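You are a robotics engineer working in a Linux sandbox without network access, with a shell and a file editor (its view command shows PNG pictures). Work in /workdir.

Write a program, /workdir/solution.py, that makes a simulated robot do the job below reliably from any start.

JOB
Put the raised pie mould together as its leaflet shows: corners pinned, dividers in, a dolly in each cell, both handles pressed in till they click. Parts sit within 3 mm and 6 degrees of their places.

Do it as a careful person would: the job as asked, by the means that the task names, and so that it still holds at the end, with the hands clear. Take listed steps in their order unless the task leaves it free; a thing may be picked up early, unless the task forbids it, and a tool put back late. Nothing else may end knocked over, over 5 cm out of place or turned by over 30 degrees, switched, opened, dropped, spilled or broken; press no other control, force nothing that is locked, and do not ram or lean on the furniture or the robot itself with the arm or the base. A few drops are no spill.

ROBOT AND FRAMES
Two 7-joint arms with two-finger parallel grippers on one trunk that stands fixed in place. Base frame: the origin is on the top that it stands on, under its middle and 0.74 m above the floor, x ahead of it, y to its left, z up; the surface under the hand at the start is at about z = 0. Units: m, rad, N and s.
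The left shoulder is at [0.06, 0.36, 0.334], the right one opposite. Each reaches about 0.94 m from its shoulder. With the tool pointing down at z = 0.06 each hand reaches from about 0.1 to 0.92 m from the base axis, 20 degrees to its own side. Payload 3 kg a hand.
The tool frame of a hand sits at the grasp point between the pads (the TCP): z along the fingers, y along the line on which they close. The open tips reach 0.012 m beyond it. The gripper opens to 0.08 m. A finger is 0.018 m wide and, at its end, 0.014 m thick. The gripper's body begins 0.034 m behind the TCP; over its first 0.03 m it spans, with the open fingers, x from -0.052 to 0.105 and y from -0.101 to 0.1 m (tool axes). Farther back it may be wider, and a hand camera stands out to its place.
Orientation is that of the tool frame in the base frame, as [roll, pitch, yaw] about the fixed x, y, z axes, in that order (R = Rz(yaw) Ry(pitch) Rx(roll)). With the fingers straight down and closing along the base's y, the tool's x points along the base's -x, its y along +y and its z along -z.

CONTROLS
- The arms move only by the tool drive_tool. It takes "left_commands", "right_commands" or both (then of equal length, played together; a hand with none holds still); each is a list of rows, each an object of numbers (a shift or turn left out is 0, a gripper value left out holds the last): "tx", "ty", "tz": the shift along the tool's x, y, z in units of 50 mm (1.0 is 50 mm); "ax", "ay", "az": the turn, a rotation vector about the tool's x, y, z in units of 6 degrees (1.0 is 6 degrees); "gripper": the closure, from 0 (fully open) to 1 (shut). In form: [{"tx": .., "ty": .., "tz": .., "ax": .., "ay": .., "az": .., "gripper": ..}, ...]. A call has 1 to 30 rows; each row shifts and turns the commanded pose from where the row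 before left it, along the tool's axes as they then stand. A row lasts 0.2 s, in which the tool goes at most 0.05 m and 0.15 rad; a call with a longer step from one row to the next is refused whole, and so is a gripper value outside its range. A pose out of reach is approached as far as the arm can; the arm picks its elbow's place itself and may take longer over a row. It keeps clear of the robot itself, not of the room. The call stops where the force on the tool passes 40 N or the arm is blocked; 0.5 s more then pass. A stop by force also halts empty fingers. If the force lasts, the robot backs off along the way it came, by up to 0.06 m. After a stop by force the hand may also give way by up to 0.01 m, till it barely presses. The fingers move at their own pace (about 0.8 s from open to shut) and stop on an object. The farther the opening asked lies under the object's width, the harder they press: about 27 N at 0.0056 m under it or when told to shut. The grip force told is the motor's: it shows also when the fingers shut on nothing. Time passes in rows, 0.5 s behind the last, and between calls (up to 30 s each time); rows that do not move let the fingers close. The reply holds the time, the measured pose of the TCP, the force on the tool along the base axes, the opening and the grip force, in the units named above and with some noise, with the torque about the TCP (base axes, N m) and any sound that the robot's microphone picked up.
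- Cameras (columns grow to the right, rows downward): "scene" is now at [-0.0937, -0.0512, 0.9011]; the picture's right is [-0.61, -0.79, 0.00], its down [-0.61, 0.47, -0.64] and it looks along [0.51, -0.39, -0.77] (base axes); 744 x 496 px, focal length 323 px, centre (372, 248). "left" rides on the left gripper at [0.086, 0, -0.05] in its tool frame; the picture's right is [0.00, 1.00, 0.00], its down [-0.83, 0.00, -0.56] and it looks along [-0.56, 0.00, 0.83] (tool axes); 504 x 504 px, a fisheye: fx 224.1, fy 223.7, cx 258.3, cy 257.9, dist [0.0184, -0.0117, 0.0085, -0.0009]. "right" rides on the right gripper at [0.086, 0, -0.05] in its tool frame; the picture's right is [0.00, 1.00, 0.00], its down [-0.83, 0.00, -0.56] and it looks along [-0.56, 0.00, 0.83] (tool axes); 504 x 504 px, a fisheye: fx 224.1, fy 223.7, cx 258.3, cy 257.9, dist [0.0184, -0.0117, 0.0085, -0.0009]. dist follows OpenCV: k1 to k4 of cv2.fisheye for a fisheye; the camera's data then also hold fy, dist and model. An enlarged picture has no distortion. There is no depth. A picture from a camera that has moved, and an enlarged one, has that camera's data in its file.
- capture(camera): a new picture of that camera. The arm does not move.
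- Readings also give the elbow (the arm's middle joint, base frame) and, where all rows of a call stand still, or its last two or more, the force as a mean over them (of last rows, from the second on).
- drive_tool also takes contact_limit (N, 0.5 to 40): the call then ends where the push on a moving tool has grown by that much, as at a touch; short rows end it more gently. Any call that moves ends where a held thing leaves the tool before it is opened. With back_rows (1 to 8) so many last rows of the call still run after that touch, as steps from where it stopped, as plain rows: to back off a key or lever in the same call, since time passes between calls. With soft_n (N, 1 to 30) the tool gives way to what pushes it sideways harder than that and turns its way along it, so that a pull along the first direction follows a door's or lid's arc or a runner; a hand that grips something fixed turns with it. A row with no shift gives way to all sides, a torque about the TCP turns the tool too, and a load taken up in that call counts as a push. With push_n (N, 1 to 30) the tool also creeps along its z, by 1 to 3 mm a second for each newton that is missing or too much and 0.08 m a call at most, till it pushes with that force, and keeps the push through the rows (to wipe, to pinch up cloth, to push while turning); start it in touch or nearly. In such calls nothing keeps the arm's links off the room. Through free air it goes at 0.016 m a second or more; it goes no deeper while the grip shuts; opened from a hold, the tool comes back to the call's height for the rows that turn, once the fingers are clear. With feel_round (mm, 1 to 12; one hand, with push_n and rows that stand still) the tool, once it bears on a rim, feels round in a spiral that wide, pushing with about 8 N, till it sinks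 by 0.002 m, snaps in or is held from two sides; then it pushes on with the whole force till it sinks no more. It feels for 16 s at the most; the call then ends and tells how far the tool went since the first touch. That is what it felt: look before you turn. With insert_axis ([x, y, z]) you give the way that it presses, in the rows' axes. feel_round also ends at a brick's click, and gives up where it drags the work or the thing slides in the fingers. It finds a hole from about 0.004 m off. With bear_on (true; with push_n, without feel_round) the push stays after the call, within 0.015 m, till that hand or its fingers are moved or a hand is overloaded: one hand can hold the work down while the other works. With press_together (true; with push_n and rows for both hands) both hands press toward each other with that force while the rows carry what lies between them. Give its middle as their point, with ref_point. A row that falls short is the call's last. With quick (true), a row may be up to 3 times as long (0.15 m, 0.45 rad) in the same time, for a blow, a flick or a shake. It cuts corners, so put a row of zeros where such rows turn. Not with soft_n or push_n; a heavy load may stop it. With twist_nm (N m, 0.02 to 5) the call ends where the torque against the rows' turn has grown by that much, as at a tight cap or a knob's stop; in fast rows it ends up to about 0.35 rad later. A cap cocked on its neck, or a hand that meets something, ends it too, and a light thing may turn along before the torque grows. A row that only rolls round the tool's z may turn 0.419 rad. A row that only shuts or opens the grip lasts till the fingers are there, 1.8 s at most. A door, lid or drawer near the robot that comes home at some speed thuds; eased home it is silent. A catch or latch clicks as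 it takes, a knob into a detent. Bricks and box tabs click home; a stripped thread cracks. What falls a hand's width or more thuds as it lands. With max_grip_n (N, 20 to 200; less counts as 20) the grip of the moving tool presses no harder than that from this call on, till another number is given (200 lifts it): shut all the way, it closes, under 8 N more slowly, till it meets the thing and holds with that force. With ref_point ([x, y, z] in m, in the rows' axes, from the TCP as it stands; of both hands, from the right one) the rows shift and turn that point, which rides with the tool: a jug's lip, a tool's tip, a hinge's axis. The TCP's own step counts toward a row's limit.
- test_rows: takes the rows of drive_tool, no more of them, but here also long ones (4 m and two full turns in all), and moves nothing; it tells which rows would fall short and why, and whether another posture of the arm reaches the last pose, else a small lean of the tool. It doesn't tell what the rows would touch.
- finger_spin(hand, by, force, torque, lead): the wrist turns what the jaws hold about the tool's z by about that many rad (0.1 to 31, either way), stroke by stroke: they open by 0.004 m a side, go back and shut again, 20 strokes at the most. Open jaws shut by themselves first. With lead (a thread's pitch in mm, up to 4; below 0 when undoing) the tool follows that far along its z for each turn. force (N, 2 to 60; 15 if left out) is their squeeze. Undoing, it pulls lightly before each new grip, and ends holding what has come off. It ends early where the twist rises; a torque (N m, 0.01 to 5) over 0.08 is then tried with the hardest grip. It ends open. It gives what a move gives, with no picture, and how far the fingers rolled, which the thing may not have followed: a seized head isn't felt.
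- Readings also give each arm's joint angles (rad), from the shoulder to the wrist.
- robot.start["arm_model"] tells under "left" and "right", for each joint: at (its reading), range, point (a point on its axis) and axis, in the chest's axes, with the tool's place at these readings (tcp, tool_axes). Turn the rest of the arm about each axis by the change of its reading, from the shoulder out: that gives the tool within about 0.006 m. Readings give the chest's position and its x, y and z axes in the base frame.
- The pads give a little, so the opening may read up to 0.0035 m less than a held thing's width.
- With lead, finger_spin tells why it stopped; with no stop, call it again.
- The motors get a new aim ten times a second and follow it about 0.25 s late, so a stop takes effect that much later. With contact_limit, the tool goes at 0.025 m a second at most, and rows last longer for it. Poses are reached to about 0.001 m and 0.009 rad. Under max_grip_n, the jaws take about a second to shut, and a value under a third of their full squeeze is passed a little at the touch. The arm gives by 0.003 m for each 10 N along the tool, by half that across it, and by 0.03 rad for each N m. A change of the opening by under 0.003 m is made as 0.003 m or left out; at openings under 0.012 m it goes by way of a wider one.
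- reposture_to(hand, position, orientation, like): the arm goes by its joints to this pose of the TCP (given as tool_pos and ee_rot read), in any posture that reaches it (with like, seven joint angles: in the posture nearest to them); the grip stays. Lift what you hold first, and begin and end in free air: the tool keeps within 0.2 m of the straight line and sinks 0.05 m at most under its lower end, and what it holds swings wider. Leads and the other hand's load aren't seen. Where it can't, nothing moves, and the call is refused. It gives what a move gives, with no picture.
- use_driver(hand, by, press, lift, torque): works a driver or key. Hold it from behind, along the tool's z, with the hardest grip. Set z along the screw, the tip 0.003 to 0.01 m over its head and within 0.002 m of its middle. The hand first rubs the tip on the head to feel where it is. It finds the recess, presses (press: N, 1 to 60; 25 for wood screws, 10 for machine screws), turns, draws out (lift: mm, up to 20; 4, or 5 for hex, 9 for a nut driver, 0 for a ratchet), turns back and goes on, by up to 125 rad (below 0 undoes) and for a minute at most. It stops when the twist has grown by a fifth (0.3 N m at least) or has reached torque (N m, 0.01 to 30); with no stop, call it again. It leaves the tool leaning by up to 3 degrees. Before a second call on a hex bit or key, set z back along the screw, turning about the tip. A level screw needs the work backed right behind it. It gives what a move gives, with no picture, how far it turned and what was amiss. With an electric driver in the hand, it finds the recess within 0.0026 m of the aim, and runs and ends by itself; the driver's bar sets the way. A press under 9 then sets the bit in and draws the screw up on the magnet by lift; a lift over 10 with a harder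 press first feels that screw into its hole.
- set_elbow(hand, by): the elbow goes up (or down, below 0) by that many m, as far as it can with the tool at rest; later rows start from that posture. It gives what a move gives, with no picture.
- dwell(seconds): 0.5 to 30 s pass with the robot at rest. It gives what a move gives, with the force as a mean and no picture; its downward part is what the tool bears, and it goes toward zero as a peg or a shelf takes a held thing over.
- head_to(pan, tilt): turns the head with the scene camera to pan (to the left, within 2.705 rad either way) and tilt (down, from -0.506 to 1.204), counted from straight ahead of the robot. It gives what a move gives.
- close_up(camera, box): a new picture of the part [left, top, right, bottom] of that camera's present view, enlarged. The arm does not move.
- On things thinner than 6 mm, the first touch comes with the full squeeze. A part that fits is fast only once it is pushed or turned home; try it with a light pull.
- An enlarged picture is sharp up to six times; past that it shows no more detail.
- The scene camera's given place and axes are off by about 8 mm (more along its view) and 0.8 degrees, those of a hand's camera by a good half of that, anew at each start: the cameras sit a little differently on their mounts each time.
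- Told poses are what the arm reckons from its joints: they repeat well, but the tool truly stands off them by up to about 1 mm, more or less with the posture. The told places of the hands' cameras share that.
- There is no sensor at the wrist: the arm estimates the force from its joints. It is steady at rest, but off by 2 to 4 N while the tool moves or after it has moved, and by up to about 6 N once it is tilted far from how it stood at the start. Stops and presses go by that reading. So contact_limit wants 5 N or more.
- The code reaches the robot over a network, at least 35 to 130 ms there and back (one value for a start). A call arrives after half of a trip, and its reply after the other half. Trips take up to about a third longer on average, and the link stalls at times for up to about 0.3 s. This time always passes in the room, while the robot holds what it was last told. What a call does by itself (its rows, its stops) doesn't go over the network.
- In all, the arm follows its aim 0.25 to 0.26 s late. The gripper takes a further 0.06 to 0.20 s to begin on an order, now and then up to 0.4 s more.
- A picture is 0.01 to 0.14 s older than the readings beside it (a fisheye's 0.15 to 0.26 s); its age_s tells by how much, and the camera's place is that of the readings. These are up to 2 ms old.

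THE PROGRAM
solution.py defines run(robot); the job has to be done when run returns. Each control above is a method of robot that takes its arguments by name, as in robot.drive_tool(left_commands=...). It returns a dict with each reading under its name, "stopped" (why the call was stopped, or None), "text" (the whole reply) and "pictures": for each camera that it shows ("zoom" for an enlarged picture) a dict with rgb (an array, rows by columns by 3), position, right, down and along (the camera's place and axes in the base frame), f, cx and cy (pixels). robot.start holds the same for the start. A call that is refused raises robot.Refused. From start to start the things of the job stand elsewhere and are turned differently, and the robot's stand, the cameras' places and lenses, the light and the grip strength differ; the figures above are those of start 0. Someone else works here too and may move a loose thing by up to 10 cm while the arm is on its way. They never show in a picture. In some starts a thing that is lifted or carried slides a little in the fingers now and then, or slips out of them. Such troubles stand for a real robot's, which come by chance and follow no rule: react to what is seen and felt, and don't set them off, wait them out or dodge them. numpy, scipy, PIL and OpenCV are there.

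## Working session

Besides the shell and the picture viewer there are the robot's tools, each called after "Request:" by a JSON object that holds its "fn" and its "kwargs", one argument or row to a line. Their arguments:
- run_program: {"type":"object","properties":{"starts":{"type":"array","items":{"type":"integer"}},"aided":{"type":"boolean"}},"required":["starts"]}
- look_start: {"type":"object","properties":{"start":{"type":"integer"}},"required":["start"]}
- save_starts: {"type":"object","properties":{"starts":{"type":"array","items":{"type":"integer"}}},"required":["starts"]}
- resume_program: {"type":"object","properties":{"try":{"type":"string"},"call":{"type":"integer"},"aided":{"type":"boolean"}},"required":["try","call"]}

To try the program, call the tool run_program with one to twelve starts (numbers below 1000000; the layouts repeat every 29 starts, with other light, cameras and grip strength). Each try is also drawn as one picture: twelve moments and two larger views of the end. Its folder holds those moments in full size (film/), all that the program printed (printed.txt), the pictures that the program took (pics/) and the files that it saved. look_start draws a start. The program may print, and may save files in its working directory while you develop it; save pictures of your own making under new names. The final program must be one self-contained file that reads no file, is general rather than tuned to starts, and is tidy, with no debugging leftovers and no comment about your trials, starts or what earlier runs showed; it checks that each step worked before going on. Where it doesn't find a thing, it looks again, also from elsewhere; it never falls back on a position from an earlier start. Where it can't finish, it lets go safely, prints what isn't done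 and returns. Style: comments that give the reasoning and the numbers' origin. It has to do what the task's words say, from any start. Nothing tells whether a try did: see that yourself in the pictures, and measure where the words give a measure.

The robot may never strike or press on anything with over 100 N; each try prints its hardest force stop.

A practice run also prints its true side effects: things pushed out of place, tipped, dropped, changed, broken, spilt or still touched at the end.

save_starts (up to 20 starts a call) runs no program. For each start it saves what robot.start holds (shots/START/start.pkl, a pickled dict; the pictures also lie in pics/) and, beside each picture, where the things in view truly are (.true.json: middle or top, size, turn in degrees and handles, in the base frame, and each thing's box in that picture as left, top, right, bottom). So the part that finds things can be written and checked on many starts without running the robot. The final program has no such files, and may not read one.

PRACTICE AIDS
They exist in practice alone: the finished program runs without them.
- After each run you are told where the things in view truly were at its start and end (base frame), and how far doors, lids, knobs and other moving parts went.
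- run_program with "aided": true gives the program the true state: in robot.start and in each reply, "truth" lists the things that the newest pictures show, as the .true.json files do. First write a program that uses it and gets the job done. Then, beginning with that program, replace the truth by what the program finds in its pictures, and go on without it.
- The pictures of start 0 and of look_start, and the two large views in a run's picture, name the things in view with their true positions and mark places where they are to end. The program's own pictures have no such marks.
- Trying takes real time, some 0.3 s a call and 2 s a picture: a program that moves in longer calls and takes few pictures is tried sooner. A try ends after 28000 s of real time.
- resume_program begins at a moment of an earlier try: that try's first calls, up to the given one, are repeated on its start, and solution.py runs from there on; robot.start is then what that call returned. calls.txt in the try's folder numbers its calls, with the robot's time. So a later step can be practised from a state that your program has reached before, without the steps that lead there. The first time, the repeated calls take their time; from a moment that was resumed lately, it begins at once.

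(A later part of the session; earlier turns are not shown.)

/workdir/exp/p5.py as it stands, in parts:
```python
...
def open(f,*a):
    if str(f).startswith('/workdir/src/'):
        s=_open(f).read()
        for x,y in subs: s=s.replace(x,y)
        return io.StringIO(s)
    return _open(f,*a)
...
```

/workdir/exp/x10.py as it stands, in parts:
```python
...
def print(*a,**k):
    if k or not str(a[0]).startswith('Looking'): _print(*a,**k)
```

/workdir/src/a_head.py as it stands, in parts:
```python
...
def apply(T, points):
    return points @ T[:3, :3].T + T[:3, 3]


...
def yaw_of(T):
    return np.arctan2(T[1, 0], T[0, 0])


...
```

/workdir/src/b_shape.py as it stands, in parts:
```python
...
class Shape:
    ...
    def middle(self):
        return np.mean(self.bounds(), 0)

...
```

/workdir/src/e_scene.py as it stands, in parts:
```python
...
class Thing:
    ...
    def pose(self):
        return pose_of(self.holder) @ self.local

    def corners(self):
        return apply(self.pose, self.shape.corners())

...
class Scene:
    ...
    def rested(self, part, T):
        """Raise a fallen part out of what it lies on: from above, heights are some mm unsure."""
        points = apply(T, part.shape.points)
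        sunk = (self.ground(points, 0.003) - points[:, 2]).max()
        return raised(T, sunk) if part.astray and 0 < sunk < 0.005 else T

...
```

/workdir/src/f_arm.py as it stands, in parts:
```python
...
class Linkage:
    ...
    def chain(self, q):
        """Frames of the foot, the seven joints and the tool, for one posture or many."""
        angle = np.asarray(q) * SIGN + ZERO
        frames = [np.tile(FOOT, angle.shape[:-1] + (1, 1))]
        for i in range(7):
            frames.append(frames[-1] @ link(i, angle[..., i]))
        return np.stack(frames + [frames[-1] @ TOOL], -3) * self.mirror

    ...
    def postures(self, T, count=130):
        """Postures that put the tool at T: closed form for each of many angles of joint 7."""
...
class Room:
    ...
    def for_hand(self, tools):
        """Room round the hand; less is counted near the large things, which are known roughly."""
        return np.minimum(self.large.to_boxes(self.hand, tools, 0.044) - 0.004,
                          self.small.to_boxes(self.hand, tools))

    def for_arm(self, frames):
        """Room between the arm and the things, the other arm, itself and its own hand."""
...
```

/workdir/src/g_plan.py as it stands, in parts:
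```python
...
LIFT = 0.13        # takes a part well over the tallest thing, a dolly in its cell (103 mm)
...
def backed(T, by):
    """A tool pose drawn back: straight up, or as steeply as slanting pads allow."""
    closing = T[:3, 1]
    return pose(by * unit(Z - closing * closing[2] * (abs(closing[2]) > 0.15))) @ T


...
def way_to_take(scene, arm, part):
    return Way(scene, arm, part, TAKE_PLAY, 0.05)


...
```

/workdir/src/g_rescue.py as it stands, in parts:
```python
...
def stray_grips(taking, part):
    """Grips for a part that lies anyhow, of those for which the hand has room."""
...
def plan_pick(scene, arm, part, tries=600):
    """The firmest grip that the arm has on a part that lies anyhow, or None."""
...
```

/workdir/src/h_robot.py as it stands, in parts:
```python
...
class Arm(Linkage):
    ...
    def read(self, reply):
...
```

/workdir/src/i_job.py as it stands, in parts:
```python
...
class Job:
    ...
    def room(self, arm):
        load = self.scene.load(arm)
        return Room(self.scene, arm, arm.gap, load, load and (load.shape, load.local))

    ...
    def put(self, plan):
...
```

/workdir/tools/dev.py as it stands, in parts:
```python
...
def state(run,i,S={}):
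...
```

```bash
cd /workdir; cat tools/ev.sh tools/dr.sh; cat tools/mv.py | head -30; for r in 043 045 048; do sh tools/dr.sh $r | cut -c1-200; done | head -70
```

```text
# ev.sh RUN from-pattern lines width
grep -vE "   fit|route|score|   hunt|miss|calibrate \[|      nudge|off posture|find |RIBS|taker sees|   out |refused" runs/$1*/log.txt | sed -n "/${2:-.}/,\$p" | sed -E 's/([0-9]\.[0-9]{3})[0-9]{4,}/\1/g; s/ +/ /g; s/(lean [-0-9.]*) .* t /\1 t /' | cut -c1-${4:-120} | head -${3:-30}
for d in runs/$1_*; do echo "== $d"; grep -E "DROP|TROUBLE|GAVE|SEEK|NUDGE|Error|cpu" $d/log.txt | grep -v "slipped out" | sed -E 's/([0-9]\.[0-9]{2})[0-9]{4,}/\1/g; s/ +/ /g' | grep -vE "SEEK.* (0 0|0\.[012][0-9]* [0-9.]*)$|not to be seen" | cut -c1-${2:-100} | head -${3:-14}; done
# mv.py cols scale run:idx ...   (idx+ = overlay with the next shot's scene)
exec(open('/workdir/tools/dev.py').read())
sc=float(sys.argv[2]);ims=[];C={}
for a in sys.argv[3:]:
    r,ii=a.split(':')
    if r not in C: C[r]=shots(r)
    for i in ii.split(','):
        s=C[r][int(i)];ims.append(overlay(sview(s),sscene(s) if sc>0 else Scene(),abs(sc),r+':'+i))
sheet(ims,int(sys.argv[1]))
== runs/043_start140
[70] TROUBLE the divider is not under the fingers
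[75] TROUBLE the fingers shut to 0.0 mm on the divider
[84] SEEK divider [0.182 0.122 0.019] [0.012 1. 0.02 ] 0.71 247.43
[84] NUDGE [0.198 0.067 0.021] [-0.044 0.072] [ 0.028 0.134 -0.991]
[91] SEEK divider [ 0.301 -0.221 0.099] [ 0.01 0.257 -0.966] 0.34 44.31
[94] SEEK divider [0.169 0.196 0.01 ] [-0.341 0.94 0.007] 0.55 256.54
[96] TROUBLE the fingers shut to 0.0 mm on the divider
[105] SEEK divider [0.189 0.201 0. ] [-0.003 1. 0.021] 0.70 268.42
[105] NUDGE [0.252 0.18 0.003] [-0.026 0.015] [-0.024 0.286 -0.958]
[112] SEEK divider [0.175 0.205 0.001] [-0.003 -1. 0.003] 0.60 234.61
[112] NUDGE [0.234 0.186 0.003] [-0.024 0.024] [-0.015 0.308 -0.951]
[122] SEEK divider [0.158 0.208 0. ] [-0.01 -1. 0.011] 0.57 224.01
[122] NUDGE [0.222 0.214 0.003] [-0.027 -0.018] [-0.14 0.395 -0.908]
[129] SEEK divider [ 0.146 0.209 -0. ] [0.005 1. 0.017] 0.47 176.75
== runs/043_start141
[48] TROUBLE the pin did not come out freely
[55] SEEK pin [ 0.397 -0.807 0.047] [-0.007 0.039 0.999] 0.68 148.64
[109] cpu 242.26
== runs/043_start142
[80] TROUBLE the dolly did not come out freely
[86] SEEK dolly [ 0.132 -0.017 0.044] [-0.002 -0.006 1. ] 0.46 215.54
[88] TROUBLE the arm was stopped on its way
[94] SEEK dolly [0.513 0.109 0.021] [-0.013 -1. 0.003] 0.42 189.87
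[128] cpu 291.71
== runs/043_start143
[94] cpu 181.28
== runs/043_start144
[64] TROUBLE the dolly is not where it was
[104] cpu 193.68
== runs/043_start145
[99] cpu 177.46
== runs/043_start146
[70] TROUBLE the dolly is not under the fingers
[87] TROUBLE the handle did not come out freely
[93] SEEK handle [ 0.367 -0.432 0.018] [-0.456 -0.89 -0.023] 0.61 184.96
[93] NUDGE [ 0.417 -0.422 0.017] [-0.04 -0.022] [-0.295 0.361 -0.885]
[100] SEEK handle [ 0.336 -0.443 0.004] [ 0.022 -0.984 -0.175] 0.37 83.02
[100] NUDGE [ 0.289 -0.446 0.007] [0.028 0.005] [-0.036 0.502 -0.864]
[107] SEEK handle [ 0.356 -0.444 0.006] [-0.005 0.998 -0.055] 0.65 209.34
[107] TROUBLE the hand has no way to get at the handle
[113] SEEK handle [ 0.355 -0.445 0.008] [-0.008 1. -0.013] 0.62 201.53
[113] NUDGE [ 0.31 -0.422 0.003] [ 0.013 -0.018] [ 0.114 0.189 -0.975]
[120] SEEK handle [ 0.359 -0.449 0.006] [ 0.014 -0.997 -0.075] 0.53 166.58
[120] TROUBLE the hand has no way to get at the handle
[126] SEEK handle [ 0.359 -0.449 0.007] [-0.004 -0.995 -0.102] 0.53 155.02
[126] TROUBLE the hand has no way to get at the handle
== runs/043_start147
[99] cpu 205.20
== runs/043_start148
[32] SEEK long wall [0.383 0.058 0.025] [-0.003 1. -0.004] 0.65 319.49
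[108] SEEK dolly [ 0.417 -0.269 0.023] [ 1. -0.014 -0.011] 0.44 186.69
[149] TROUBLE the hand met something on its way down
[155] SEEK handle [ 0.328 -0.324 0.025] [0.007 0.011 1. ] 0.40 121.44
[157] cpu 372.31
== runs/043_start149
[94] cpu 163.05
== runs/043_start150
[98] cpu 181.79
== runs/043_start151
[98] cpu 167.82
== runs/045_start152
[98] cpu 229.61
== runs/045_start153
[108] cpu 244.97
== runs/045_start154
[92] TROUBLE the hand has no way to move a handle
[95] TROUBLE the hand has no way to move a handle
[98] TROUBLE the hand has no way to move a handle
[101] TROUBLE the hand has no way to move a handle
```

```bash
cd /workdir; cat src/e_scene.py
```

```text
# ----------------------------------------------------------------------------- scene

# A fit's support is 0.5 to 0.7 where the thing is, and 0.2 to 0.35 where it is not.
SURE, LIKELY = 0.45, 0.37
UNSEEN = -1.0

# How far a fit may stray: (x, y, z in mm, turns in mrad).
STEADY = (0.7, 0.7, 0.5, 2, 2, 5)
NEARLY = (1.5, 1.5, 1.5, 8, 8, 8)  # as far as the two arms may disagree
TWISTED = (1.5, 1, 2, 30, 70, 20)


class Thing:
    """A shape at a pose.  It moves with its holder: the rack, block, base or hand."""

    def __init__(self, name, shape, T=np.eye(4), holder=None, kind=None):
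        self.name, self.shape, self.kind = name, shape, kind
        self.width = None    # between the pads, while it is held
        self.taken = None    # its pose in the hand as the fingers shut, or after a slide
        self.lost = False    # a part whose pose is only where it was last known to be
        self.astray = False  # a part that stands neither on the table nor down in a slot
        self.home = False    # seen or felt to be down in its place
        self.clicked, self.fell, self.nudges = False, False, 0
        self.not_at = collections.deque(maxlen=15)  # where it was lately sought in vain
        self.put(T, holder)

    def put(self, T, holder):
        self.holder = holder
        self.local = inv(pose_of(holder)) @ T

    @property
    def pose(self):
        return pose_of(self.holder) @ self.local

    def corners(self):
        return apply(self.pose, self.shape.corners())

    def bulk(self):
        """(shape, pose) of what fills its room; one box would not do for the leaning leaflet."""
        if self.shape is LEAFLET:
            return [(EASEL, self.pose), (SHEET, self.pose @ pose(turn=LEAFLET_SLOPE * X))]
        return [(self.shape, self.pose)]


def pose_of(holder):
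    return holder.pose if holder else np.eye(4)


class TopView:
    """The table from above, on a grid, at any height; made from several pictures."""

    CELL = 0.003
    XS, YS = np.arange(-0.1, 0.8, CELL), np.arange(-1.0, 0.7, CELL)

    def __init__(self, views, load=None):
        self.views = views
        self.clear = np.ones(views[0].rgb.shape[:2], np.uint8)
        if load:  # a part in the hand covers the same pixels in every picture
            uv = views[-1].pixels(apply(inv(views[-1].camera) @ load.pose, load.shape.points))
            cv2.fillConvexPoly(self.clear, cv2.convexHull(uv.astype(np.int32)), 0)
            self.clear = cv2.erode(self.clear, np.ones((21, 21)))
        self.layers = {}

    def layer(self, cue, z):
        """A cue at height z (mm), as a mean in which the nearest cameras count most."""
        if (cue, z) not in self.layers:
            grid = np.stack(np.meshgrid(self.XS, self.YS, z * MM, indexing="ij"), -1)[:, :, 0]
            total, weights = 0, 1.0
            for view in self.views:
                P = apply(inv(view.camera), grid)
                uv = view.pixels(P).astype(np.float32)
                image = cv2.remap(view.log, uv, None, cv2.INTER_LINEAR) - view.grey()
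                weight = view.shows(uv, 6) * cv2.remap(self.clear, uv, None, 0) / norm(P) ** 5
                total, weights = total + weight * getattr(self, cue)(image), weights + weight
            self.layers[cue, z] = gaussian_filter(total / weights, 0.7)
        return self.layers[cue, z]

    @staticmethod
    def wood(image):
        return np.clip((image[..., 0] - image[..., 2] - 0.15) / 0.3, 0, 1)

    @staticmethod
    def light(image):
        return np.clip(image.mean(2), -0.6, 0.6)

    @staticmethod
    def edge(image):
        """+1 on an edge along x, -1 on one along y: twice its heading, as a complex number."""
        gx, gy = np.gradient(image, axis=(0, 1))
        doubled = ((gy - 1j * gx) ** 2).mean(2)
        return doubled / (abs(doubled) + 0.04 ** 2)

    def scan(self, probes, yaws, allowed):
        """Yield score and pose where a pattern of (cue, weight, z, points) probes fits best."""
        best = np.full(allowed.shape, -9, np.float32)
        heading = np.zeros(allowed.shape)
        pad, (rows, columns) = 90, allowed.shape
        for yaw in yaws:
            score = np.zeros_like(best)
            for cue, weight, z, points in probes:
                spin = np.exp(-2j * yaw) if cue == "edge" else 1
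                field = (self.layer(cue, z) * spin).real * weight / len(points)
                field = np.pad(field.astype(np.float32), pad)
                cells = points * MM @ flat(yaw=yaw)[:2, :2].T / self.CELL
                for i, j in np.rint(cells).astype(int) + pad:
                    score += field[i:i + rows, j:j + columns]
            heading[score > best] = yaw
            best = np.maximum(best, score)
        best[~allowed] = -9
        while best.max() > 0:
            i, j = np.unravel_index(best.argmax(), best.shape)
            yield best[i, j], flat(self.XS[i], self.YS[j], 0, heading[i, j])
            best[max(i - 5, 0):i + 6, max(j - 5, 0):j + 6] = -9

    def table_side(self):
        """y of the table's right edge: the one long line along x beyond the arm's foot."""
        score = self.layer("edge", 0).real[(self.XS > 0.08) & (self.XS < 0.6)].mean(0)
        score[self.YS > FOOT[1, 3] - 0.15] = 0
        note('side', self.YS[score.argmax()].round(3), score.max().round(2))
        return self.YS[score.argmax()] if score.max() > 0.25 else None

    def nearest(self, T):
        return sorted(self.views, key=lambda view: apart(view.camera, T))[:2]

    def inside(self, T, low, high):
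        grid = np.stack(np.meshgrid(self.XS, self.YS, 0, indexing="ij"), -1)[:, :, 0]
        P = apply(inv(T), grid)
        return np.all((P > low) & (P < high), -1)


def rim(half_x, half_y, count):
    """Points round a rectangle."""
    t = np.linspace(-1, 1, count, endpoint=False)
    one = np.ones(count)
    return np.c_[np.r_[t, one, -t, -one] * half_x, np.r_[-one, t, one, -t] * half_y]


def level_edges(items, z, weights):
    """Probes for the edges at height z (mm) that run along x and along y."""
    points = np.vstack([apply(T, shape.points) for shape, T in items]) / MM
    along = np.vstack([shape.along @ T[:3, :3].T for shape, T in items])
    found = [points[(abs(points[:, 2] - z) < 1) & (abs(along[:, k]) > 0.9), :2] for k in (0, 1)]
    return [("edge", sign * weight, z, spots[::len(spots) // 40 + 1])
            for sign, weight, spots in zip((1, -1), weights, found) if weight and len(spots)]


def pattern(shape, riders):
    """How to search the top view for a shape: its probes and the headings to try."""
    if shape is LEAFLET:  # its white margin against the darker table; it faces the robot
        probes = [("light", sign, 3, np.c_[np.linspace(-200, 200, 16), np.full(16, 2 + 6 * sign)])
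                  for sign in (1, -1)]
        for z, sign in itertools.product((25, 50, 85), (1, -1)):
            x, y = 211.5 - 6 * sign, z / np.tan(LEAFLET_SLOPE)
            probes.append(("light", sign / 3, z, np.array([(x, y), (-x, y)])))
        return probes, np.arange(-0.4, 0.4, 0.02) - PI / 2
    if shape is DOLLY.shape:  # wood within its knob and body, none round them
        rings = ((0.5, 85, 6), (0.3, 50, 16), (0.2, 3, 16), (-0.3, 85, 26), (-0.4, 50, 30),
                 (-0.3, 3, 30))
        return [("wood", w, z, rim(r, r, 3)) for w, z, r in rings], np.arange(0, PI / 2, 0.13)
    if shape is TRAY:  # it lies square to the table
        return level_edges([(shape, np.eye(4))], 18, (0.7, 0.7)), np.arange(-0.3, 0.3, 0.02)
    x, y, z = np.rint(shape.bounds()[1] / MM)
    items = [(shape, np.eye(4))] + [(part.shape, part.local) for part in riders]
    wall_tops = level_edges(items, z + 60, (0.5, 0))
    if shape is BASE:
        return level_edges(items[:1], z, (0.7, 0.7)) + wall_tops, np.arange(0, 2 * PI, 0.04)
    probes = [("wood", 0.6, z, rim(x - 6, y - 6, 5)), ("wood", 0.4, z, rim(0.57 * x, 0.57 * y, 2)),
              ("wood", -0.5, z, rim(x + 6, y + 6, 4)), ("wood", -0.5, 3, rim(x + 6, y + 6, 4))]
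    for part in riders:  # black handles and brass heads tell the block's front from its back
        if part.kind in (HANDLE, PIN):
            weight, height = (-0.2, 50) if part.kind is HANDLE else (0.03, 85)
            probes.append(("wood", weight, height, part.local[None, :2, 3] / MM))
    return probes + level_edges(items[:1], z, (0.15, 0.15)) + wall_tops, np.arange(0, 2 * PI, 0.05)


class Scene:
    """What is known of the table."""

    def __init__(self):
        self.things = []
        self.base, self.rack, self.block = map(Thing, ("base", "rack", "block"), (BASE, RACK, BLOCK))
        self.side = UNSEEN  # y of the table's right edge; the room's wall stands just beyond it
        self.back = 1.0   # x of the wall behind the table
        self.left = 0.8   # y from which on the other kit lies
        self.first_views = []

    def riders(self, holder):
        return [thing for thing in self.things if thing.holder is holder]

    def load(self, arm):
        return next(iter(self.riders(arm)), None)

    def present(self):
        return [thing for thing in self.things if not thing.lost]

    def ground(self, spots, inset=0):
        """Height of what a fallen part would lie on at each of the spots."""
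        height = np.zeros(len(spots))
        tops = [(thing, thing.shape.boxes[0][1]) for thing in self.things
                if thing.shape in (BASE, RACK, BLOCK, TRAY)]
        if not self.loose(LONG):  # the rim of the mould
            tops.append((self.base, np.array([92, 34, 74]) * MM))
        for holder, corner in tops:
            beyond = abs(apply(inv(holder.pose), spots)) - corner
            height[beyond[:, :2].max(1) < -inset] = corner[2]
        return height

    def rested(self, part, T):
        """Raise a fallen part out of what it lies on: from above, heights are some mm unsure."""
        points = apply(T, part.shape.points)
        sunk = (self.ground(points, 0.003) - points[:, 2]).max()
        return raised(T, sunk) if part.astray and 0 < sunk < 0.005 else T

    def near_ground(self, point):
        return abs(point[2] - self.ground(point[None])[0]) < 0.007

    def imagine(self):
        """A copy of the scene in which things can be moved about, and each thing's twin in it."""
        later, twin = copy.copy(self), {thing: copy.copy(thing) for thing in self.things}
        later.things = list(twin.values())
        later.base, later.rack, later.block = twin[self.base], twin[self.rack], twin[self.block]
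        for thing in later.things:
            thing.holder = twin.get(thing.holder, thing.holder)
        return later, twin

    def loose(self, kind):
        return [part for part in self.things if part.kind is kind and part.holder is not self.base]

    def open_places(self, kind):
        """Empty places on the base, the farthest from the arm's foot first."""
        taken = [part.local for part in self.riders(self.base) if part.kind is kind]
        places = [T for T in kind.places if all(apart(T, other) > 0.02 for other in taken)]
        return sorted(places, key=lambda T: -apart(self.base.pose @ T, FOOT))

    def screens(self, view, member):
        """What may hide a thing in a picture."""
        return view.hand + [(other.shape, inv(view.camera) @ other.pose)
                            for other in self.present() if other is not member]

    def seats(self, part):
        """(holder, pose on it) of the empty slots and holes in the wood that take such a part."""
        return [(holder, T) for holder, slots in ((self.rack, IN_RACK), (self.block, IN_BLOCK))
                for kind, T in slots if kind is part.kind
                and all(apart(rider.local, T) > 0.01 for rider in self.riders(holder))]

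    def lose(self, part):
        part.put(part.pose, None)
        part.lost, part.home = True, False

    def seat_at(self, part, T):
        """(holder, pose) of the empty slot or place in which a part at T stands, or None."""
        for holder, seat in self.seats(part) + [(self.base, P) for P in self.open_places(part.kind)]:
            off = inv(holder.pose @ seat) @ T
            askew = wrap(yaw_of(off), 2 * PI / part.kind.turns) if part.kind.turns else 0
            if norm(off[:3, 3]) < 0.005 and max(abs(askew), tilt_of(off)) < 0.12:
                return holder, holder.pose @ seat
        return None

    def could_rest(self, part, T):
        """Whether a part at T touches something and does not lie within anything."""
        fixed = [(TABLE, np.eye(4)), (MAST, np.eye(4))]
        boxes = Boxes.of(sum((other.bulk() for other in self.present()), fixed))
        core = 0.8 * part.shape.points + 0.2 * part.shape.middle()
        within = np.mean(boxes.to_points(apply(raised(T, 0.003), core)) == 0)
        touching = boxes.to_points(apply(T, part.shape.points)).min() < 0.006
        return touching and within < 0.2 or bool(self.seat_at(part, T))

    def settle(self, part, T):
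        """Note where a lost part was seen: in a slot or its place, on its feet, or astray."""
        seat = self.seat_at(part, T)
        if not seat and part.kind in (DOLLY, HANDLE) and tilt_of(T) < 0.12 and T[2, 3] < 0.004:
            seat = None, on_table(T)
        holder, T = seat or (None, T)
        part.lost, part.astray = False, not seat
        part.put(self.rested(part, T), holder)
        part.fell |= part.astray

    def measure(self, thing, views, spread, pivot=None, alone=False, starts=None):
        """Fit a thing's pose.  spread: (x, y, z in mm, turns in mrad) in the pivot's frame.

        The search is random and may catch a wrong edge, so the best of some starts counts.
        """
        pivot = thing.pose if pivot is None else pivot
        members, fits = [thing] + ([] if alone else self.riders(thing)), []
        for start in starts or [np.eye(4)] * 2:
            sights = []
            for view, member in itertools.product(views, members):
                A, B = inv(view.camera) @ pivot @ start, inv(pivot) @ member.pose
                sights.append((view, member.shape, lambda x, A=A, B=B: A @ moved(x) @ B,
                               self.screens(view, member)))
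            fits.append(Fit(sights, np.maximum(spread, 1e-3) * 0.001))
            fits[-1].pose = pivot @ start @ moved(fits[-1].x) @ inv(pivot) @ thing.pose
        fit = max(fits, key=lambda fit: fit.support - fit.doubt)
        note('   fit', thing.name, 'held' * (type(thing.holder).__name__ == 'Arm') + 'alone' * alone, (np.r_[(inv(pivot) @ fit.pose @ inv(thing.pose) @ pivot)[:3, 3], turn_of(inv(pivot) @ fit.pose @ inv(thing.pose) @ pivot)] * 1000).round(1), 'sup %.2f %.2f n %d' % (fit.support, 1 - fit.doubt, fit.count))
        return fit

    def measure_freely(self, part, views, guesses, far=2, doubts=None):
        """Fit a part that may be some mm off in any way from one of some guesses."""
        fits, before, size = [], part.pose, np.ptp(part.shape.corners(), axis=0)
        swing = 2 * far / np.sqrt(norm(size) ** 2 - size ** 2) * (1, 1, bool(part.kind.turns))
        for T in guesses:
            part.put(T, part.holder)
            for _ in range(2):
                fit = self.measure(part, views, (far, far, far, *swing),
                                   part.pose @ pose(part.shape.middle()), starts=[np.eye(4)])
                part.put(fit.pose, part.holder)
            if doubts and doubts(fit.pose):
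                fit.support = fit.evidence = 0
            fits.append(fit)
        part.put(before, part.holder)
        return max(fits, key=lambda fit: fit.evidence)

    def right_way_round(self, part, views):
        """A part's pose; that of a long wall is turned round if its ribs show on the other face."""
        if part.kind is not LONG:
            return part.pose
        fits = [[self.measure(part, [view], NEARLY, starts=[flat(yaw=yaw)] * 2) for view in views]
                for yaw in (0, PI)]
        note('RIBS', [[(round(f.evidence), f.count) for f in row] for row in fits])
        # Ribs are faint, but on a bare face chance finds half as many edges as elsewhere.
        merit = [sum(fit.evidence + 0.15 * fit.count for fit in row) for row in fits]
        return part.pose @ flat(yaw=PI * np.argmax(merit))

    def measure_on_table(self, thing, views, far=3, alone=False):
        """Fit a thing that may have slid on the table by some mm."""
        swing = 0.7 * far / abs(thing.shape.corners()[:, :2]).max()  # as far at its ends
        # Most of a dolly's edges are round and fit at any heading: try its body at several.
        headings = np.arange(-2, 3) * PI / 10 if thing.kind is DOLLY else (0, 0)
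        return self.measure(thing, views, (far, far, 0.7, 2, 2, swing),
                            flat(*thing.corners().mean(0)[:2]), alone,
                            [flat(yaw=yaw) for yaw in headings])

    def find(self, thing, top, known):
        """Put a thing where the top view shows it; False if it is nowhere to be seen.

        A thing that is known already is sought round its last place and heading.
        """
        probes, yaws = pattern(thing.shape, self.riders(thing))
        before, allowed = thing.pose, top.inside(np.eye(4), -2, (2, self.left + 0.2, 2))
        if known:
            allowed &= top.inside(on_table(before), -0.16, 0.16)
            yaws = yaws if thing.kind else yaws[abs(wrap(yaws - yaw_of(before))) < 1.2]
        for other in self.present():
            if other is not thing and not other.holder:
                low, high = other.shape.bounds()
                allowed &= ~top.inside(other.pose, low - 0.018, high + 0.018)
        best = 0, None
        for score, T in itertools.islice(top.scan(probes, yaws, allowed), 5):
            thing.put(T, None)
            fit = self.measure_on_table(thing, top.nearest(T), 4)
            note('      score %.2f' % score)
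            likely = fit.support > LIKELY or thing.shape is LEAFLET  # that is drawn only roughly
            if likely and score + fit.support > max(best[0], 1.05):
                best = score + fit.support, on_table(fit.pose)
        thing.put(best[1] if best[0] else before, None)
        note('find', thing.name, best[0], thing.pose[:2, 3], np.degrees(yaw_of(thing.pose)))
        return best[0] > 0
```

```bash
cd /workdir; sh tools/ev.sh 048_start169 "MOVE handle" 45 140; echo; sh tools/ev.sh 048_start173 "MOVE handle" 45 140; export OMP_NUM_THREADS=1; python tools/mv.py 3 1.0 048_start169:101,102,103 048_start173:121,122,123
```

```text
[86] MOVE handle base [-0.12 0. ] cost 4.1 lean 0.45 t 648.6
[88] gap 0.0475 [ 0.4 -0.5 2.7]
[91] seat [0.128 0.534 0.952] [-1.5 0.9 1.6]
[91] press 0.0443 [-1.9 -0.2 7.1] 0
[91] press 0.0441 [-3.2 -2. 14.1] 0
[91] press 0.044 [-4.7 -3.8 20.9] 0
[91] HEARD heard: snap 683.6
[91] press 0.0428 [-5.8 -4.6 25.2] 1
[92] tow 7.204 None None
[92] tow 7.204 None None
[92] MOVE handle block [-0.041 -0.047] cost 5.0 lean 0.00 t 689.1
[94] gap 0.016 [-0.2 0.4 2.3]
[94] HEARD heard: thud 742.2
[94] STOP stopped (right hand): the held thing left the tool; the commanded pose is now the measured one [-0.4 0.7 -0.5] 0.0
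[94] TROUBLE the arm was stopped on its way
[100] SEEK handle [ 0.344 -0.255 0.021] [ 0.015 -0.074 -0.997] 0.202 41.339
[103] SEEK handle [ 0.347 -0.165 0.021] [-0.006 -0.069 -0.998] 0.349 120.698
[104] SEEK handle [ 0.548 -0.542 0.017] [-0.008 -0.007 -1. ] 0.639 89.342
[104] NUDGE handle [ 0.506 -0.545 0.016] [ 0.03 -0. ] [-0.1 -0.356 -0.929]
[111] SEEK handle [ 0.346 -0.275 0.027] [-0.01 -0.149 -0.989] 0.201 39.668
[112] SEEK handle [0.682 0.338 0.02 ] [-0.273 0.446 0.852] 0.570 59.723
[112] TROUBLE the hand has no way to get at the handle
[118] SEEK handle [ 0.399 -0.354 0.032] [0.305 0.38 0.873] 0 0
[121] SEEK handle [ 0.333 -0.277 0.026] [ 0.029 -0.982 0.187] 0.419 87.380
[121] TROUBLE the hand has no way to get at the handle
[127] SEEK handle [ 0.403 -0.358 0.031] [0.416 0.388 0.823] 0 0
[130] SEEK handle [ 0.343 -0.26 0.025] [ 0.041 -0.077 0.996] 0 0
[132] SEEK handle [0.536 0.383 0.02 ] [ 0.103 -0.915 -0.389] 0 0
[136] SEEK handle [ 0.191 -0.584 0.014] [ 0.207 -0.331 -0.921] 0.236 67.760
[137] SEEK handle [ 0.257 -0.584 0.015] [ 0.008 -0.333 -0.943] 0.218 50.192
[138] SEEK handle [ 0.19 -0.584 0.01 ] [ 0.166 -0.339 0.926] 0.182 58.421
[139] SEEK handle [ 0.269 -0.584 0.02 ] [ 0.363 -0.601 -0.713] 0.251 38.678
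[139] TROUBLE the handle is not to be seen
[145] SEEK handle [ 0.346 -0.283 0.024] [ 0.008 -0.171 -0.985] 0.380 84.975
[145] NUDGE handle [ 0.363 -0.24 0.026] [-0.012 -0.019] [-0.442 0.052 -0.896]
[146] TROUBLE the handle is not where it was
[152] SEEK handle [ 0.344 -0.254 0.022] [ 0.089 -0.04 -0.995] 0.196 62.694
[155] SEEK handle [ 0.346 -0.291 0.026] [ 0.009 -0.152 -0.988] 0.254 47.399
[158] SEEK handle [ 0.345 -0.335 0.021] [-0.036 0.234 -0.972] 0.224 10.287
[162] SEEK handle [ 0.251 -0.581 0.022] [-0.009 0.324 -0.946] 0.239 58.756
[163] SEEK handle [ 0.173 -0.582 0.02 ] [-0.047 -0.341 -0.939] 0.224 63.737
[164] SEEK handle [ 0.33 -0.566 0.011] [ 0.455 -0.561 0.691] 0.217 11.034
[164] TROUBLE the handle is not to be seen
[170] SEEK handle [ 0.348 -0.249 0.034] [-0.089 0.182 0.979] 0.127 39.286
[173] SEEK handle [ 0.344 -0.221 0.018] [-0.018 -0.061 -0.998] 0.207 62.068

[110] MOVE handle base [0.12 0. ] cost 3.0 lean 0.45 t 818.3
[112] gap 0.0479 [1.2 2.1 1. ]
[113] SLID 1
[115] seat [-0.306 -1.141 0.853] [ 0.6 1. -0.5]
[115] press 0.0369 [-0.4 -0.9 3.1] 0
[115] press 0.0367 [0.2 2.1 9.8] 0
[115] press 0.0365 [-1.9 3. 16.2] 0
[115] HEARD heard: snap 856.3
[115] press 0.0358 [-4.6 0.9 19.3] 1
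[116] tow 5.922 None None
[116] tow 5.922 None None
[116] MOVE handle block [-0.041 -0.047] cost 2.3 lean -0.35 t 862.2
[118] gap 0.0158 [2.2 0. 1.2]
[118] HEARD heard: thud 909.2
[118] STOP stopped in row 6 (right hand): the held thing left the tool; the commanded pose is now the measured one [ 1.5 0. -1. ] 0.0
[118] TROUBLE the handle has slipped out of the fingers
[124] SEEK handle [ 0.546 -0.753 0.008] [ 0.003 1. -0.015] 0.596 155.821
[124] TROUBLE the hand has no way to get at the handle
[130] SEEK handle [ 0.546 -0.753 0.008] [-0.006 1. 0.022] 0.581 128.386
[130] TROUBLE the hand has no way to get at the handle
[135] SEEK handle [0.722 0.042 0.025] [-0.478 -0.463 -0.747] 0.203 30.372
[137] SEEK handle [ 0.546 -0.753 0.008] [-0.003 1. 0.021] 0.642 153.279
[137] TROUBLE the hand has no way to get at the handle
[143] SEEK handle [ 0.545 -0.753 0.007] [-0.008 1. 0.006] 0.524 116.079
[143] TROUBLE the hand has no way to get at the handle
[149] SEEK handle [ 0.546 -0.75 0.013] [-0.017 0.946 -0.323] 0.377 132.282
[149] TROUBLE the hand has no way to get at the handle
[155] SEEK handle [ 0.545 -0.754 0.005] [-0.018 -0.899 -0.438] 0.392 128.584
[155] TROUBLE the hand has no way to get at the handle
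[160] SEEK handle [0.725 0.026 0.017] [-0.375 -0.434 -0.819] 0.208 21.838
[162] SEEK handle [ 0.545 -0.752 0.01 ] [ 0.008 0.95 -0.313] 0.420 144.741
[162] TROUBLE the hand has no way to get at the handle
[168] SEEK handle [ 0.546 -0.753 0.007] [-0.004 1. -0.004] 0.629 153.414
[168] GAVE UP the hand has no way to get at the handle
[169] cpu 519.336
```

View /workdir/view/a.png

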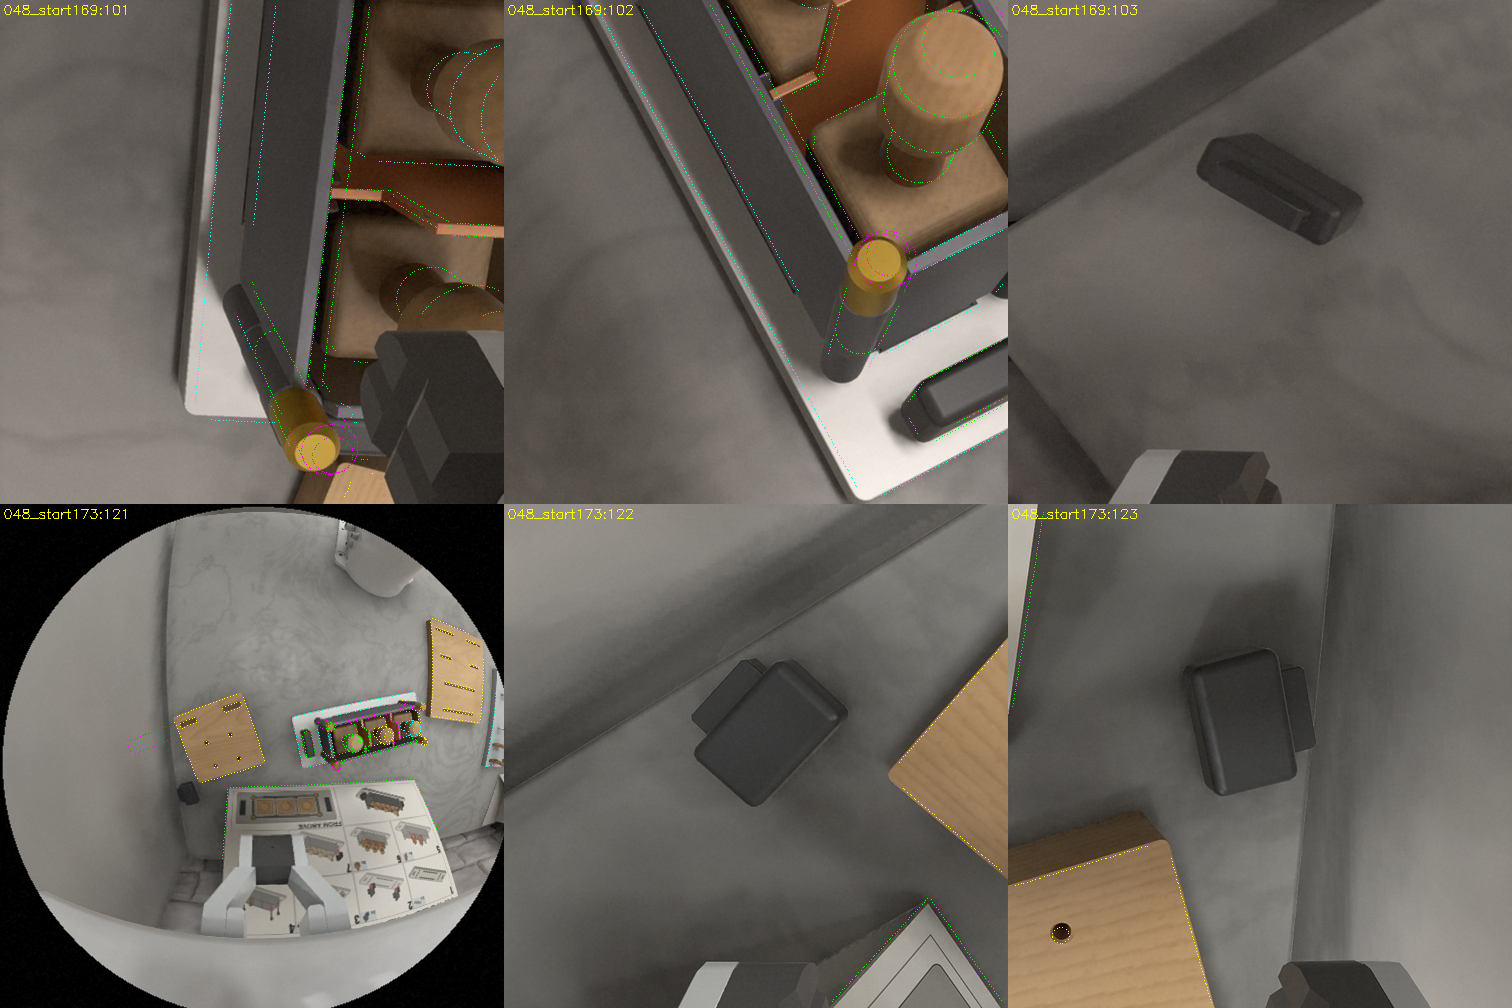

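```bash
cd /workdir; grep -nE "LEAFLET|EASEL|SHEET|PALM|CAMERA|FINGER|MAST|TABLE" -A3 src/c_parts.py | sed -n 1,90p; grep -n "PINCHES" -B4 -A14 src/c_parts.py | sed -n 1,40p
```

```text
168:LEAFLET, LEAFLET_SLOPE = draw_leaflet(), PI / 3
169:FINGER, PALM, CAMERA = draw_finger(), draw_palm(), draw_camera()
170:TABLE, SHEET, EASEL, MAST = Shape(), Shape(), Shape(), Shape()
171:TABLE.block((-2000, 2000), (-2000, 2000), (-100, 0))
172:SHEET.block((-212, 212), (0, 305), (-60, 2))
173:EASEL.block((-212, 212), (75, 190), (0, 130))
174:MAST.block((-110, 80), (-28, 28), (0, 102))  # of the scene camera: foot, pole, bend and head
175:MAST.block((-120, 0), (-18, 18), (0, 400))
176:MAST.block((-330, 30), (-50, 50), (400, 780))
177:MAST.block((-330, 50), (-160, 160), (780, 1100))
178-
179-
180-# A way to take a part.  floor: height on the part down to which the fingertips go; the deeper,
233-
234-# Where a part can be pinched once it has fallen, or when it is passed from hand to hand:
235-# (range of x, either side; range of z; its axis along which the fingers close, None where it is
236-# round; its width there).
237:PINCHES = {
238-    SHORT: [((0, 0), (48, 62), X, 48), ((0, 14), (34, 34), Z, 68),
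239-            ((36, 38), (22, 22), Z, 28), ((0, 14), (50, 58), Y, 4), ((0, 8), (12, 18), Y, 4)],
240-    LONG: [((0, 54), (34, 34), Z, 68), ((72, 78), (38, 38), Z, 60), ((94, 96), (52, 53), Z, 31),
241-           ((0, 66), (48, 56), Y, 4), ((60, 66), (18, 24), Y, 4)],
242-    PIN: [((0, 0), (72, 77), None, 14), ((0, 0), (12, 54), None, 5), ((7, 7), (75, 75), Z, 16)],
243-    DIVIDER: [((0, 0), (8, 50), X, 59), ((27, 30), (28, 28), Z, 56), ((0, 4), (60, 68), Y, 3),
244-              ((0, 18), (11, 45), Y, 3)],
245-    DOLLY: [((0, 0), (75, 79), None, 27), ((0, 0), (9, 42), Y, 44), ((0, 0), (9, 42), X, 44)],
246-    HANDLE: [((0, 0), (14, 32), X, 48), ((0, 8), (19, 19), Z, 38), ((0, 20), (14, 32), Y, 16)],
247-}
248-
249-# Least and most of a part's (brightness, red over blue), as logarithms of ratios to the grey
250-# table's.  The walls' steel is bluish (-0.1), wood (0.4), copper and brass are warm.
251-BLUISH, BLACK, WARM = ((-9, -9), (0.5, -0.02)), ((-9, -9), (-0.3, 0)), ((-9, 0.2), (9, 9))
```

```bash
cd /workdir; export OMP_NUM_THREADS=1; cat > exp/y1.py <<'E'
exec(open('/workdir/tools/dev.py').read())
N=[];note=lambda *a:N.append(a)
for run,i in ('048_start169',104),('048_start173',124):
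    sc,a,S=state(run,i);part=next(t for t in sc.things if t.astray);part.lost=False;part.put(sc.rested(part,part.pose),None)
    print(run,apply(part.pose,part.shape.middle()),part.pose[:3,0],'side',sc.side,'back',sc.back)
    for t in sc.things:
        if t.name in('leaflet','block'): print('  ',t.name,t.pose[:2,3],yaw_of(t.pose),t.corners().min(0),t.corners().max(0))
    for HAND_ROOM,ARM_ROOM in (.002,.014),(.002,.006),(.002,0),(.002,-.01):
        t=time.time();tk=way_to_take(sc,a,part);G=stray_grips(tk,part)
        n=[len(a.postures(part.pose@g[1])) for g in G[:300]]
        fr=[tk.room(g[2]).for_hand(np.array([backed(part.pose@g[1],z) for z in np.linspace(0,LIFT,16)])).min() for g in G[:300]]
        fa=[tk.room(g[2]).for_arm(a.chain(a.postures(part.pose@g[1]))).max() for g,k in zip(G,n) if k]
        p=plan_pick(sc,a,part);print('   ',ARM_ROOM,'grips',len(G),'reach',np.count_nonzero(n),'free up',(np.array(fr)>HAND_ROOM).sum(),'arm',np.sort(fa)[-3:],'pick',p and (p.cost.round(1),p.width),'%.0fs'%(time.time()-t))
E
python exp/y1.py
```

```text
048_start169 [ 0.548 -0.542  0.017] [-0.482  0.876 -0.008] side -0.5769999999999996 back 0.6614578089686198
   leaflet [ 0.472 -0.173] -1.570620054547449 [ 0.471 -0.385  0.   ] [0.662 0.038 0.262]
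   leaflet [0.476 0.582] -1.5665120517049602 [0.475 0.37  0.   ] [0.666 0.794 0.262]
   block [ 0.383 -0.446] -1.4608798130377074 [ 0.312 -0.517  0.   ] [ 0.455 -0.374  0.032]
    0.014 grips 131 reach 131 free up 128 arm [0.05  0.051 0.053] pick None 40s
    0.006 grips 131 reach 131 free up 128 arm [0.05  0.051 0.053] pick None 43s
    0 grips 131 reach 131 free up 128 arm [0.05  0.051 0.053] pick None 43s
    -0.01 grips 131 reach 131 free up 128 arm [0.05  0.051 0.053] pick None 44s
048_start173 [ 0.546 -0.753  0.008] [-0.968 -0.251  0.003] side -0.7779999999999998 back 0.7188480156049821
   leaflet [ 0.53  -0.455] -1.555389947924181 [ 0.526 -0.666  0.   ] [ 0.723 -0.24   0.262]
   leaflet [0.529 0.383] -1.56874635705474 [0.528 0.172 0.   ] [0.719 0.595 0.262]
   block [ 0.428 -0.675] -1.2683716405947727 [ 0.347 -0.756  0.   ] [ 0.51  -0.593  0.032]
    0.014 grips 0 reach 0 free up 0 arm [] pick None 2s
    0.006 grips 0 reach 0 free up 0 arm [] pick None 1s
    0 grips 0 reach 0 free up 0 arm [] pick None 1s
    -0.01 grips 0 reach 0 free up 0 arm [] pick None 1s
```

```bash
cd /workdir; sed -n 180,232p src/c_parts.py; cat > exp/y2.py <<'E'
import glob,re,collections
C=collections.Counter();D=collections.Counter()
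for f in sorted(glob.glob('runs/*/log.txt')):
    L=open(f).read().split('\n')
    if any('DROP' in l for l in L) or int(f[5:8])<15: continue
    cur=None;n=0
    for l in L:
        m=re.match(r'\[\d+\] MOVE (.*?) (base|block|rack|None) .*lean (\S+)',l)
        if m: cur=(m[1],m[2]);lean=m[3];g=False
        if 'PICK' in l or 'PASS' in l or 'NUDGE' in l: cur=None
        if cur and '  gap' in l and not g: g=True;C[cur]+=1;n+=1
        if cur and g and ('left the tool' in l or 'slipped out' in l):
            D[cur]+=1;print(f[5:-8],n,cur,lean,l[:60]);cur=None
for k in C: print(k,C[k],D[k])
E
python exp/y2.py
```

```text
# A way to take a part.  floor: height on the part down to which the fingertips go; the deeper,
# the farther a part can slide before it is lost.  width: between the pads.  heading: of the
# tool's x in degrees, None for any.  shift: along that heading.  slant: of the line on which
# the fingers close; with it, the tips go 4 mm beyond the floor.
Hold = collections.namedtuple("Hold", "floor width heading shift slant cost", defaults=(0,) * 4)


class Kind:
    """A sort of part.

    turns:  in how many turns about the upright it fits its place; None for any
    gates:  heights above its place at which it has to meet a slot, a hole or a groove
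    wobble: by how many mrad it may turn in a slot, about its own x, y and z
    places: (x, y, z, yaw in degrees) on the base, from the leaflet's plan
    sunk:   how deep it stands in its place, so that no finger can hold it below that
    """

    def __init__(self, name, shape, holds, turns, gates, wobble, places, sunk=0):
        self.name, self.shape, self.holds, self.turns = name, shape, holds, turns
        self.gates, self.sunk = np.array(gates) * MM, sunk * MM
        self.play = (1.3, 1.3, 0.7, *wobble)
        self.places = [in_mm(*place) for place in places]

    def symmetries(self):
        return [flat(yaw=yaw) for yaw in np.linspace(0, 2 * PI, self.turns or 16, endpoint=False)]


def in_mm(x, y, z, yaw=0):
    return flat(x * MM, y * MM, z * MM, np.radians(yaw))


SHORT = Kind("short wall", draw_short_wall(),
             [Hold(42, 4), Hold(48, 4), Hold(42, 47.3, 90, cost=3)], turns=2, gates=[8],
             wobble=(30, 3, 15), places=[(90, 0, 6, 90), (-90, 0, 6, 90)])
LONG = Kind("long wall", draw_long_wall(),
            [Hold(42, 4), Hold(48, 4), Hold(42, 4, 0, 45), Hold(42, 4, 0, -45), Hold(58, 4, cost=7)],
            turns=1, gates=[32, 8], wobble=(30, 2, 8), places=[(0, 32, 6, 0), (0, -32, 6, 180)])
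PIN = Kind("pin", draw_pin(), [Hold(60, 14, None)], turns=None, gates=[67], wobble=(25, 25, 0),
           places=[(x, y, 7) for x in (90, -90) for y in (32, -32)], sunk=67)
DIVIDER = Kind("divider", draw_divider(),
               [Hold(51, 3), Hold(60, 3), Hold(40, 59, 90, cost=5)], turns=2, gates=[60],
               wobble=(30, 3, 12), places=[(29, 0, 14, 90), (-29, 0, 14, 90)])
# The knob's two cones face each other at 0.72 rad: held so, the hand fits into a corner.
DOLLY = Kind("dolly", draw_dolly(),
             [Hold(63, 27, None), Hold(71, 27, None),
              Hold(78, 28, None, 0, 0.72), Hold(78, 28, None, 0, -0.72)], turns=4, gates=[78],
             wobble=(3, 3, 30), places=[(0, 0, 14), (59, 0, 14), (-59, 0, 14)])
# Beside the short wall there is room only for fingers that hold a handle by its ends.
HANDLE = Kind("handle", draw_handle(),
              [Hold(12, 48, 90), Hold(17, 48, 90), Hold(22, 48, 90), Hold(24, 48, 90, 4),
               Hold(24, 48, 90, -4), Hold(12, 16), Hold(20, 16)], turns=2, gates=[8],
              wobble=(5, 3, 25), places=[(120, 0, 6, 90), (-120, 0, 6, 90)])
ORDER = (SHORT, LONG, PIN, DIVIDER, DOLLY, HANDLE)
015_start34 12 ('dolly', 'base') 0.80 [72] STOP stopped in row 5 (right hand): the held thing left
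016_start50 14 ('handle', 'base') 0.30 [87] STOP stopped in row 5 (right hand): the held thing left
018_start96 14 ('handle', 'base') -0.20 [96] STOP stopped (right hand): the held thing left the tool
019_start106 6 ('pin', 'base') 0.20 [45] STOP stopped in row 2 (right hand): the held thing left
019_start106 15 ('dolly', 'base') 0.45 [119] STOP stopped in row 5 (right hand): the held thing lef
019_start106 19 ('handle', 'base') -0.10 [143] STOP stopped in row 6 (right hand): the held thing lef
019_start95 3 ('long wall', 'base') 0.20 [24] STOP stopped (right hand): the held thing left the tool
020_start122 13 ('dolly', 'None') 1.15 [76] STOP stopped in row 2 (right hand): the held thing left
020_start125 1 ('short wall', 'base') 0.30 [8] STOP stopped (right hand): the held thing left the tool;
020_start126 11 ('dolly', 'base') 0.80 [64] STOP stopped in row 6 (right hand): the held thing left
020_start127 11 ('dolly', 'base') 0.45 [67] STOP stopped (right hand): the held thing left the tool
024_start131 1 ('short wall', 'base') 0.20 [8] STOP stopped in row 6 (right hand): the held thing left 
024_start133 10 ('divider', 'base') 0.60 [62] STOP stopped (right hand): the held thing left the tool
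024_start137 2 ('short wall', 'base') -0.20 [15] STOP stopped (right hand): the held thing left the tool
024_start138 1 ('short wall', 'base') 0.20 [8] STOP stopped in row 6 (right hand): the held thing left 
036_start131 1 ('short wall', 'base') 0.20 [20] STOP stopped in row 3 (right hand): the held thing left
043_start141 8 ('pin', 'base') 0.80 [48] STOP stopped in row 2 (right hand): the held thing left
043_start142 14 ('dolly', 'base') 0.30 [80] STOP stopped in row 2 (right hand): the held thing left
043_start142 15 ('dolly', 'base') 0.45 [88] STOP stopped (right hand): the held thing left the tool
043_start146 14 ('handle', 'base') 0.45 [87] STOP stopped in row 2 (right hand): the held thing left
043_start148 3 ('long wall', 'base') 0.20 [20] STOP stopped in row 6 (right hand): the held thing left
043_start148 12 ('dolly', 'base') 0.30 [102] STOP stopped in row 6 (right hand): the held thing lef
043_start148 16 ('handle', 'base') 0.60 [149] STOP stopped in row 1 (right hand): the held thing lef
045_start155 6 ('pin', 'base') 0.45 [37] STOP stopped (right hand): the held thing left the tool
045_start156 11 ('dolly', 'base') 0.45 [67] STOP stopped in row 6 (right hand): the held thing left
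045_start163 14 ('handle', 'base') 0.30 [86] STOP stopped in row 2 (right hand): the held thing left
048_start166 4 ('long wall', 'base') 0.45 [31] STOP stopped in row 5 (right hand): the held thing left
048_start169 15 ('handle', 'block') 0.00 [94] STOP stopped (right hand): the held thing left the tool
048_start170 15 ('handle', 'block') -0.35 [89] STOP stopped in row 6 (right hand): the held thing left
048_start172 10 ('divider', 'base') 0.80 [59] STOP stopped (right hand): the held thing left the tool
048_start173 12 ('dolly', 'base') 0.60 [73] STOP stopped in row 3 (right hand): the held thing left
048_start173 15 ('handle', 'block') -0.35 [118] STOP stopped in row 6 (right hand): the held thing lef
048_start175 11 ('dolly', 'base') 0.80 [64] STOP stopped in row 6 (right hand): the held thing left
('short wall', 'base') 184 5
('long wall', 'base') 169 3
('pin', 'base') 329 3
('divider', 'base') 165 2
('dolly', 'base') 233 10
('handle', 'base') 135 6
('handle', 'block') 40 3
('handle', 'None') 1 0
('dolly', 'None') 13 1
('divider', 'rack') 8 0
('short wall', 'rack') 3 0
```

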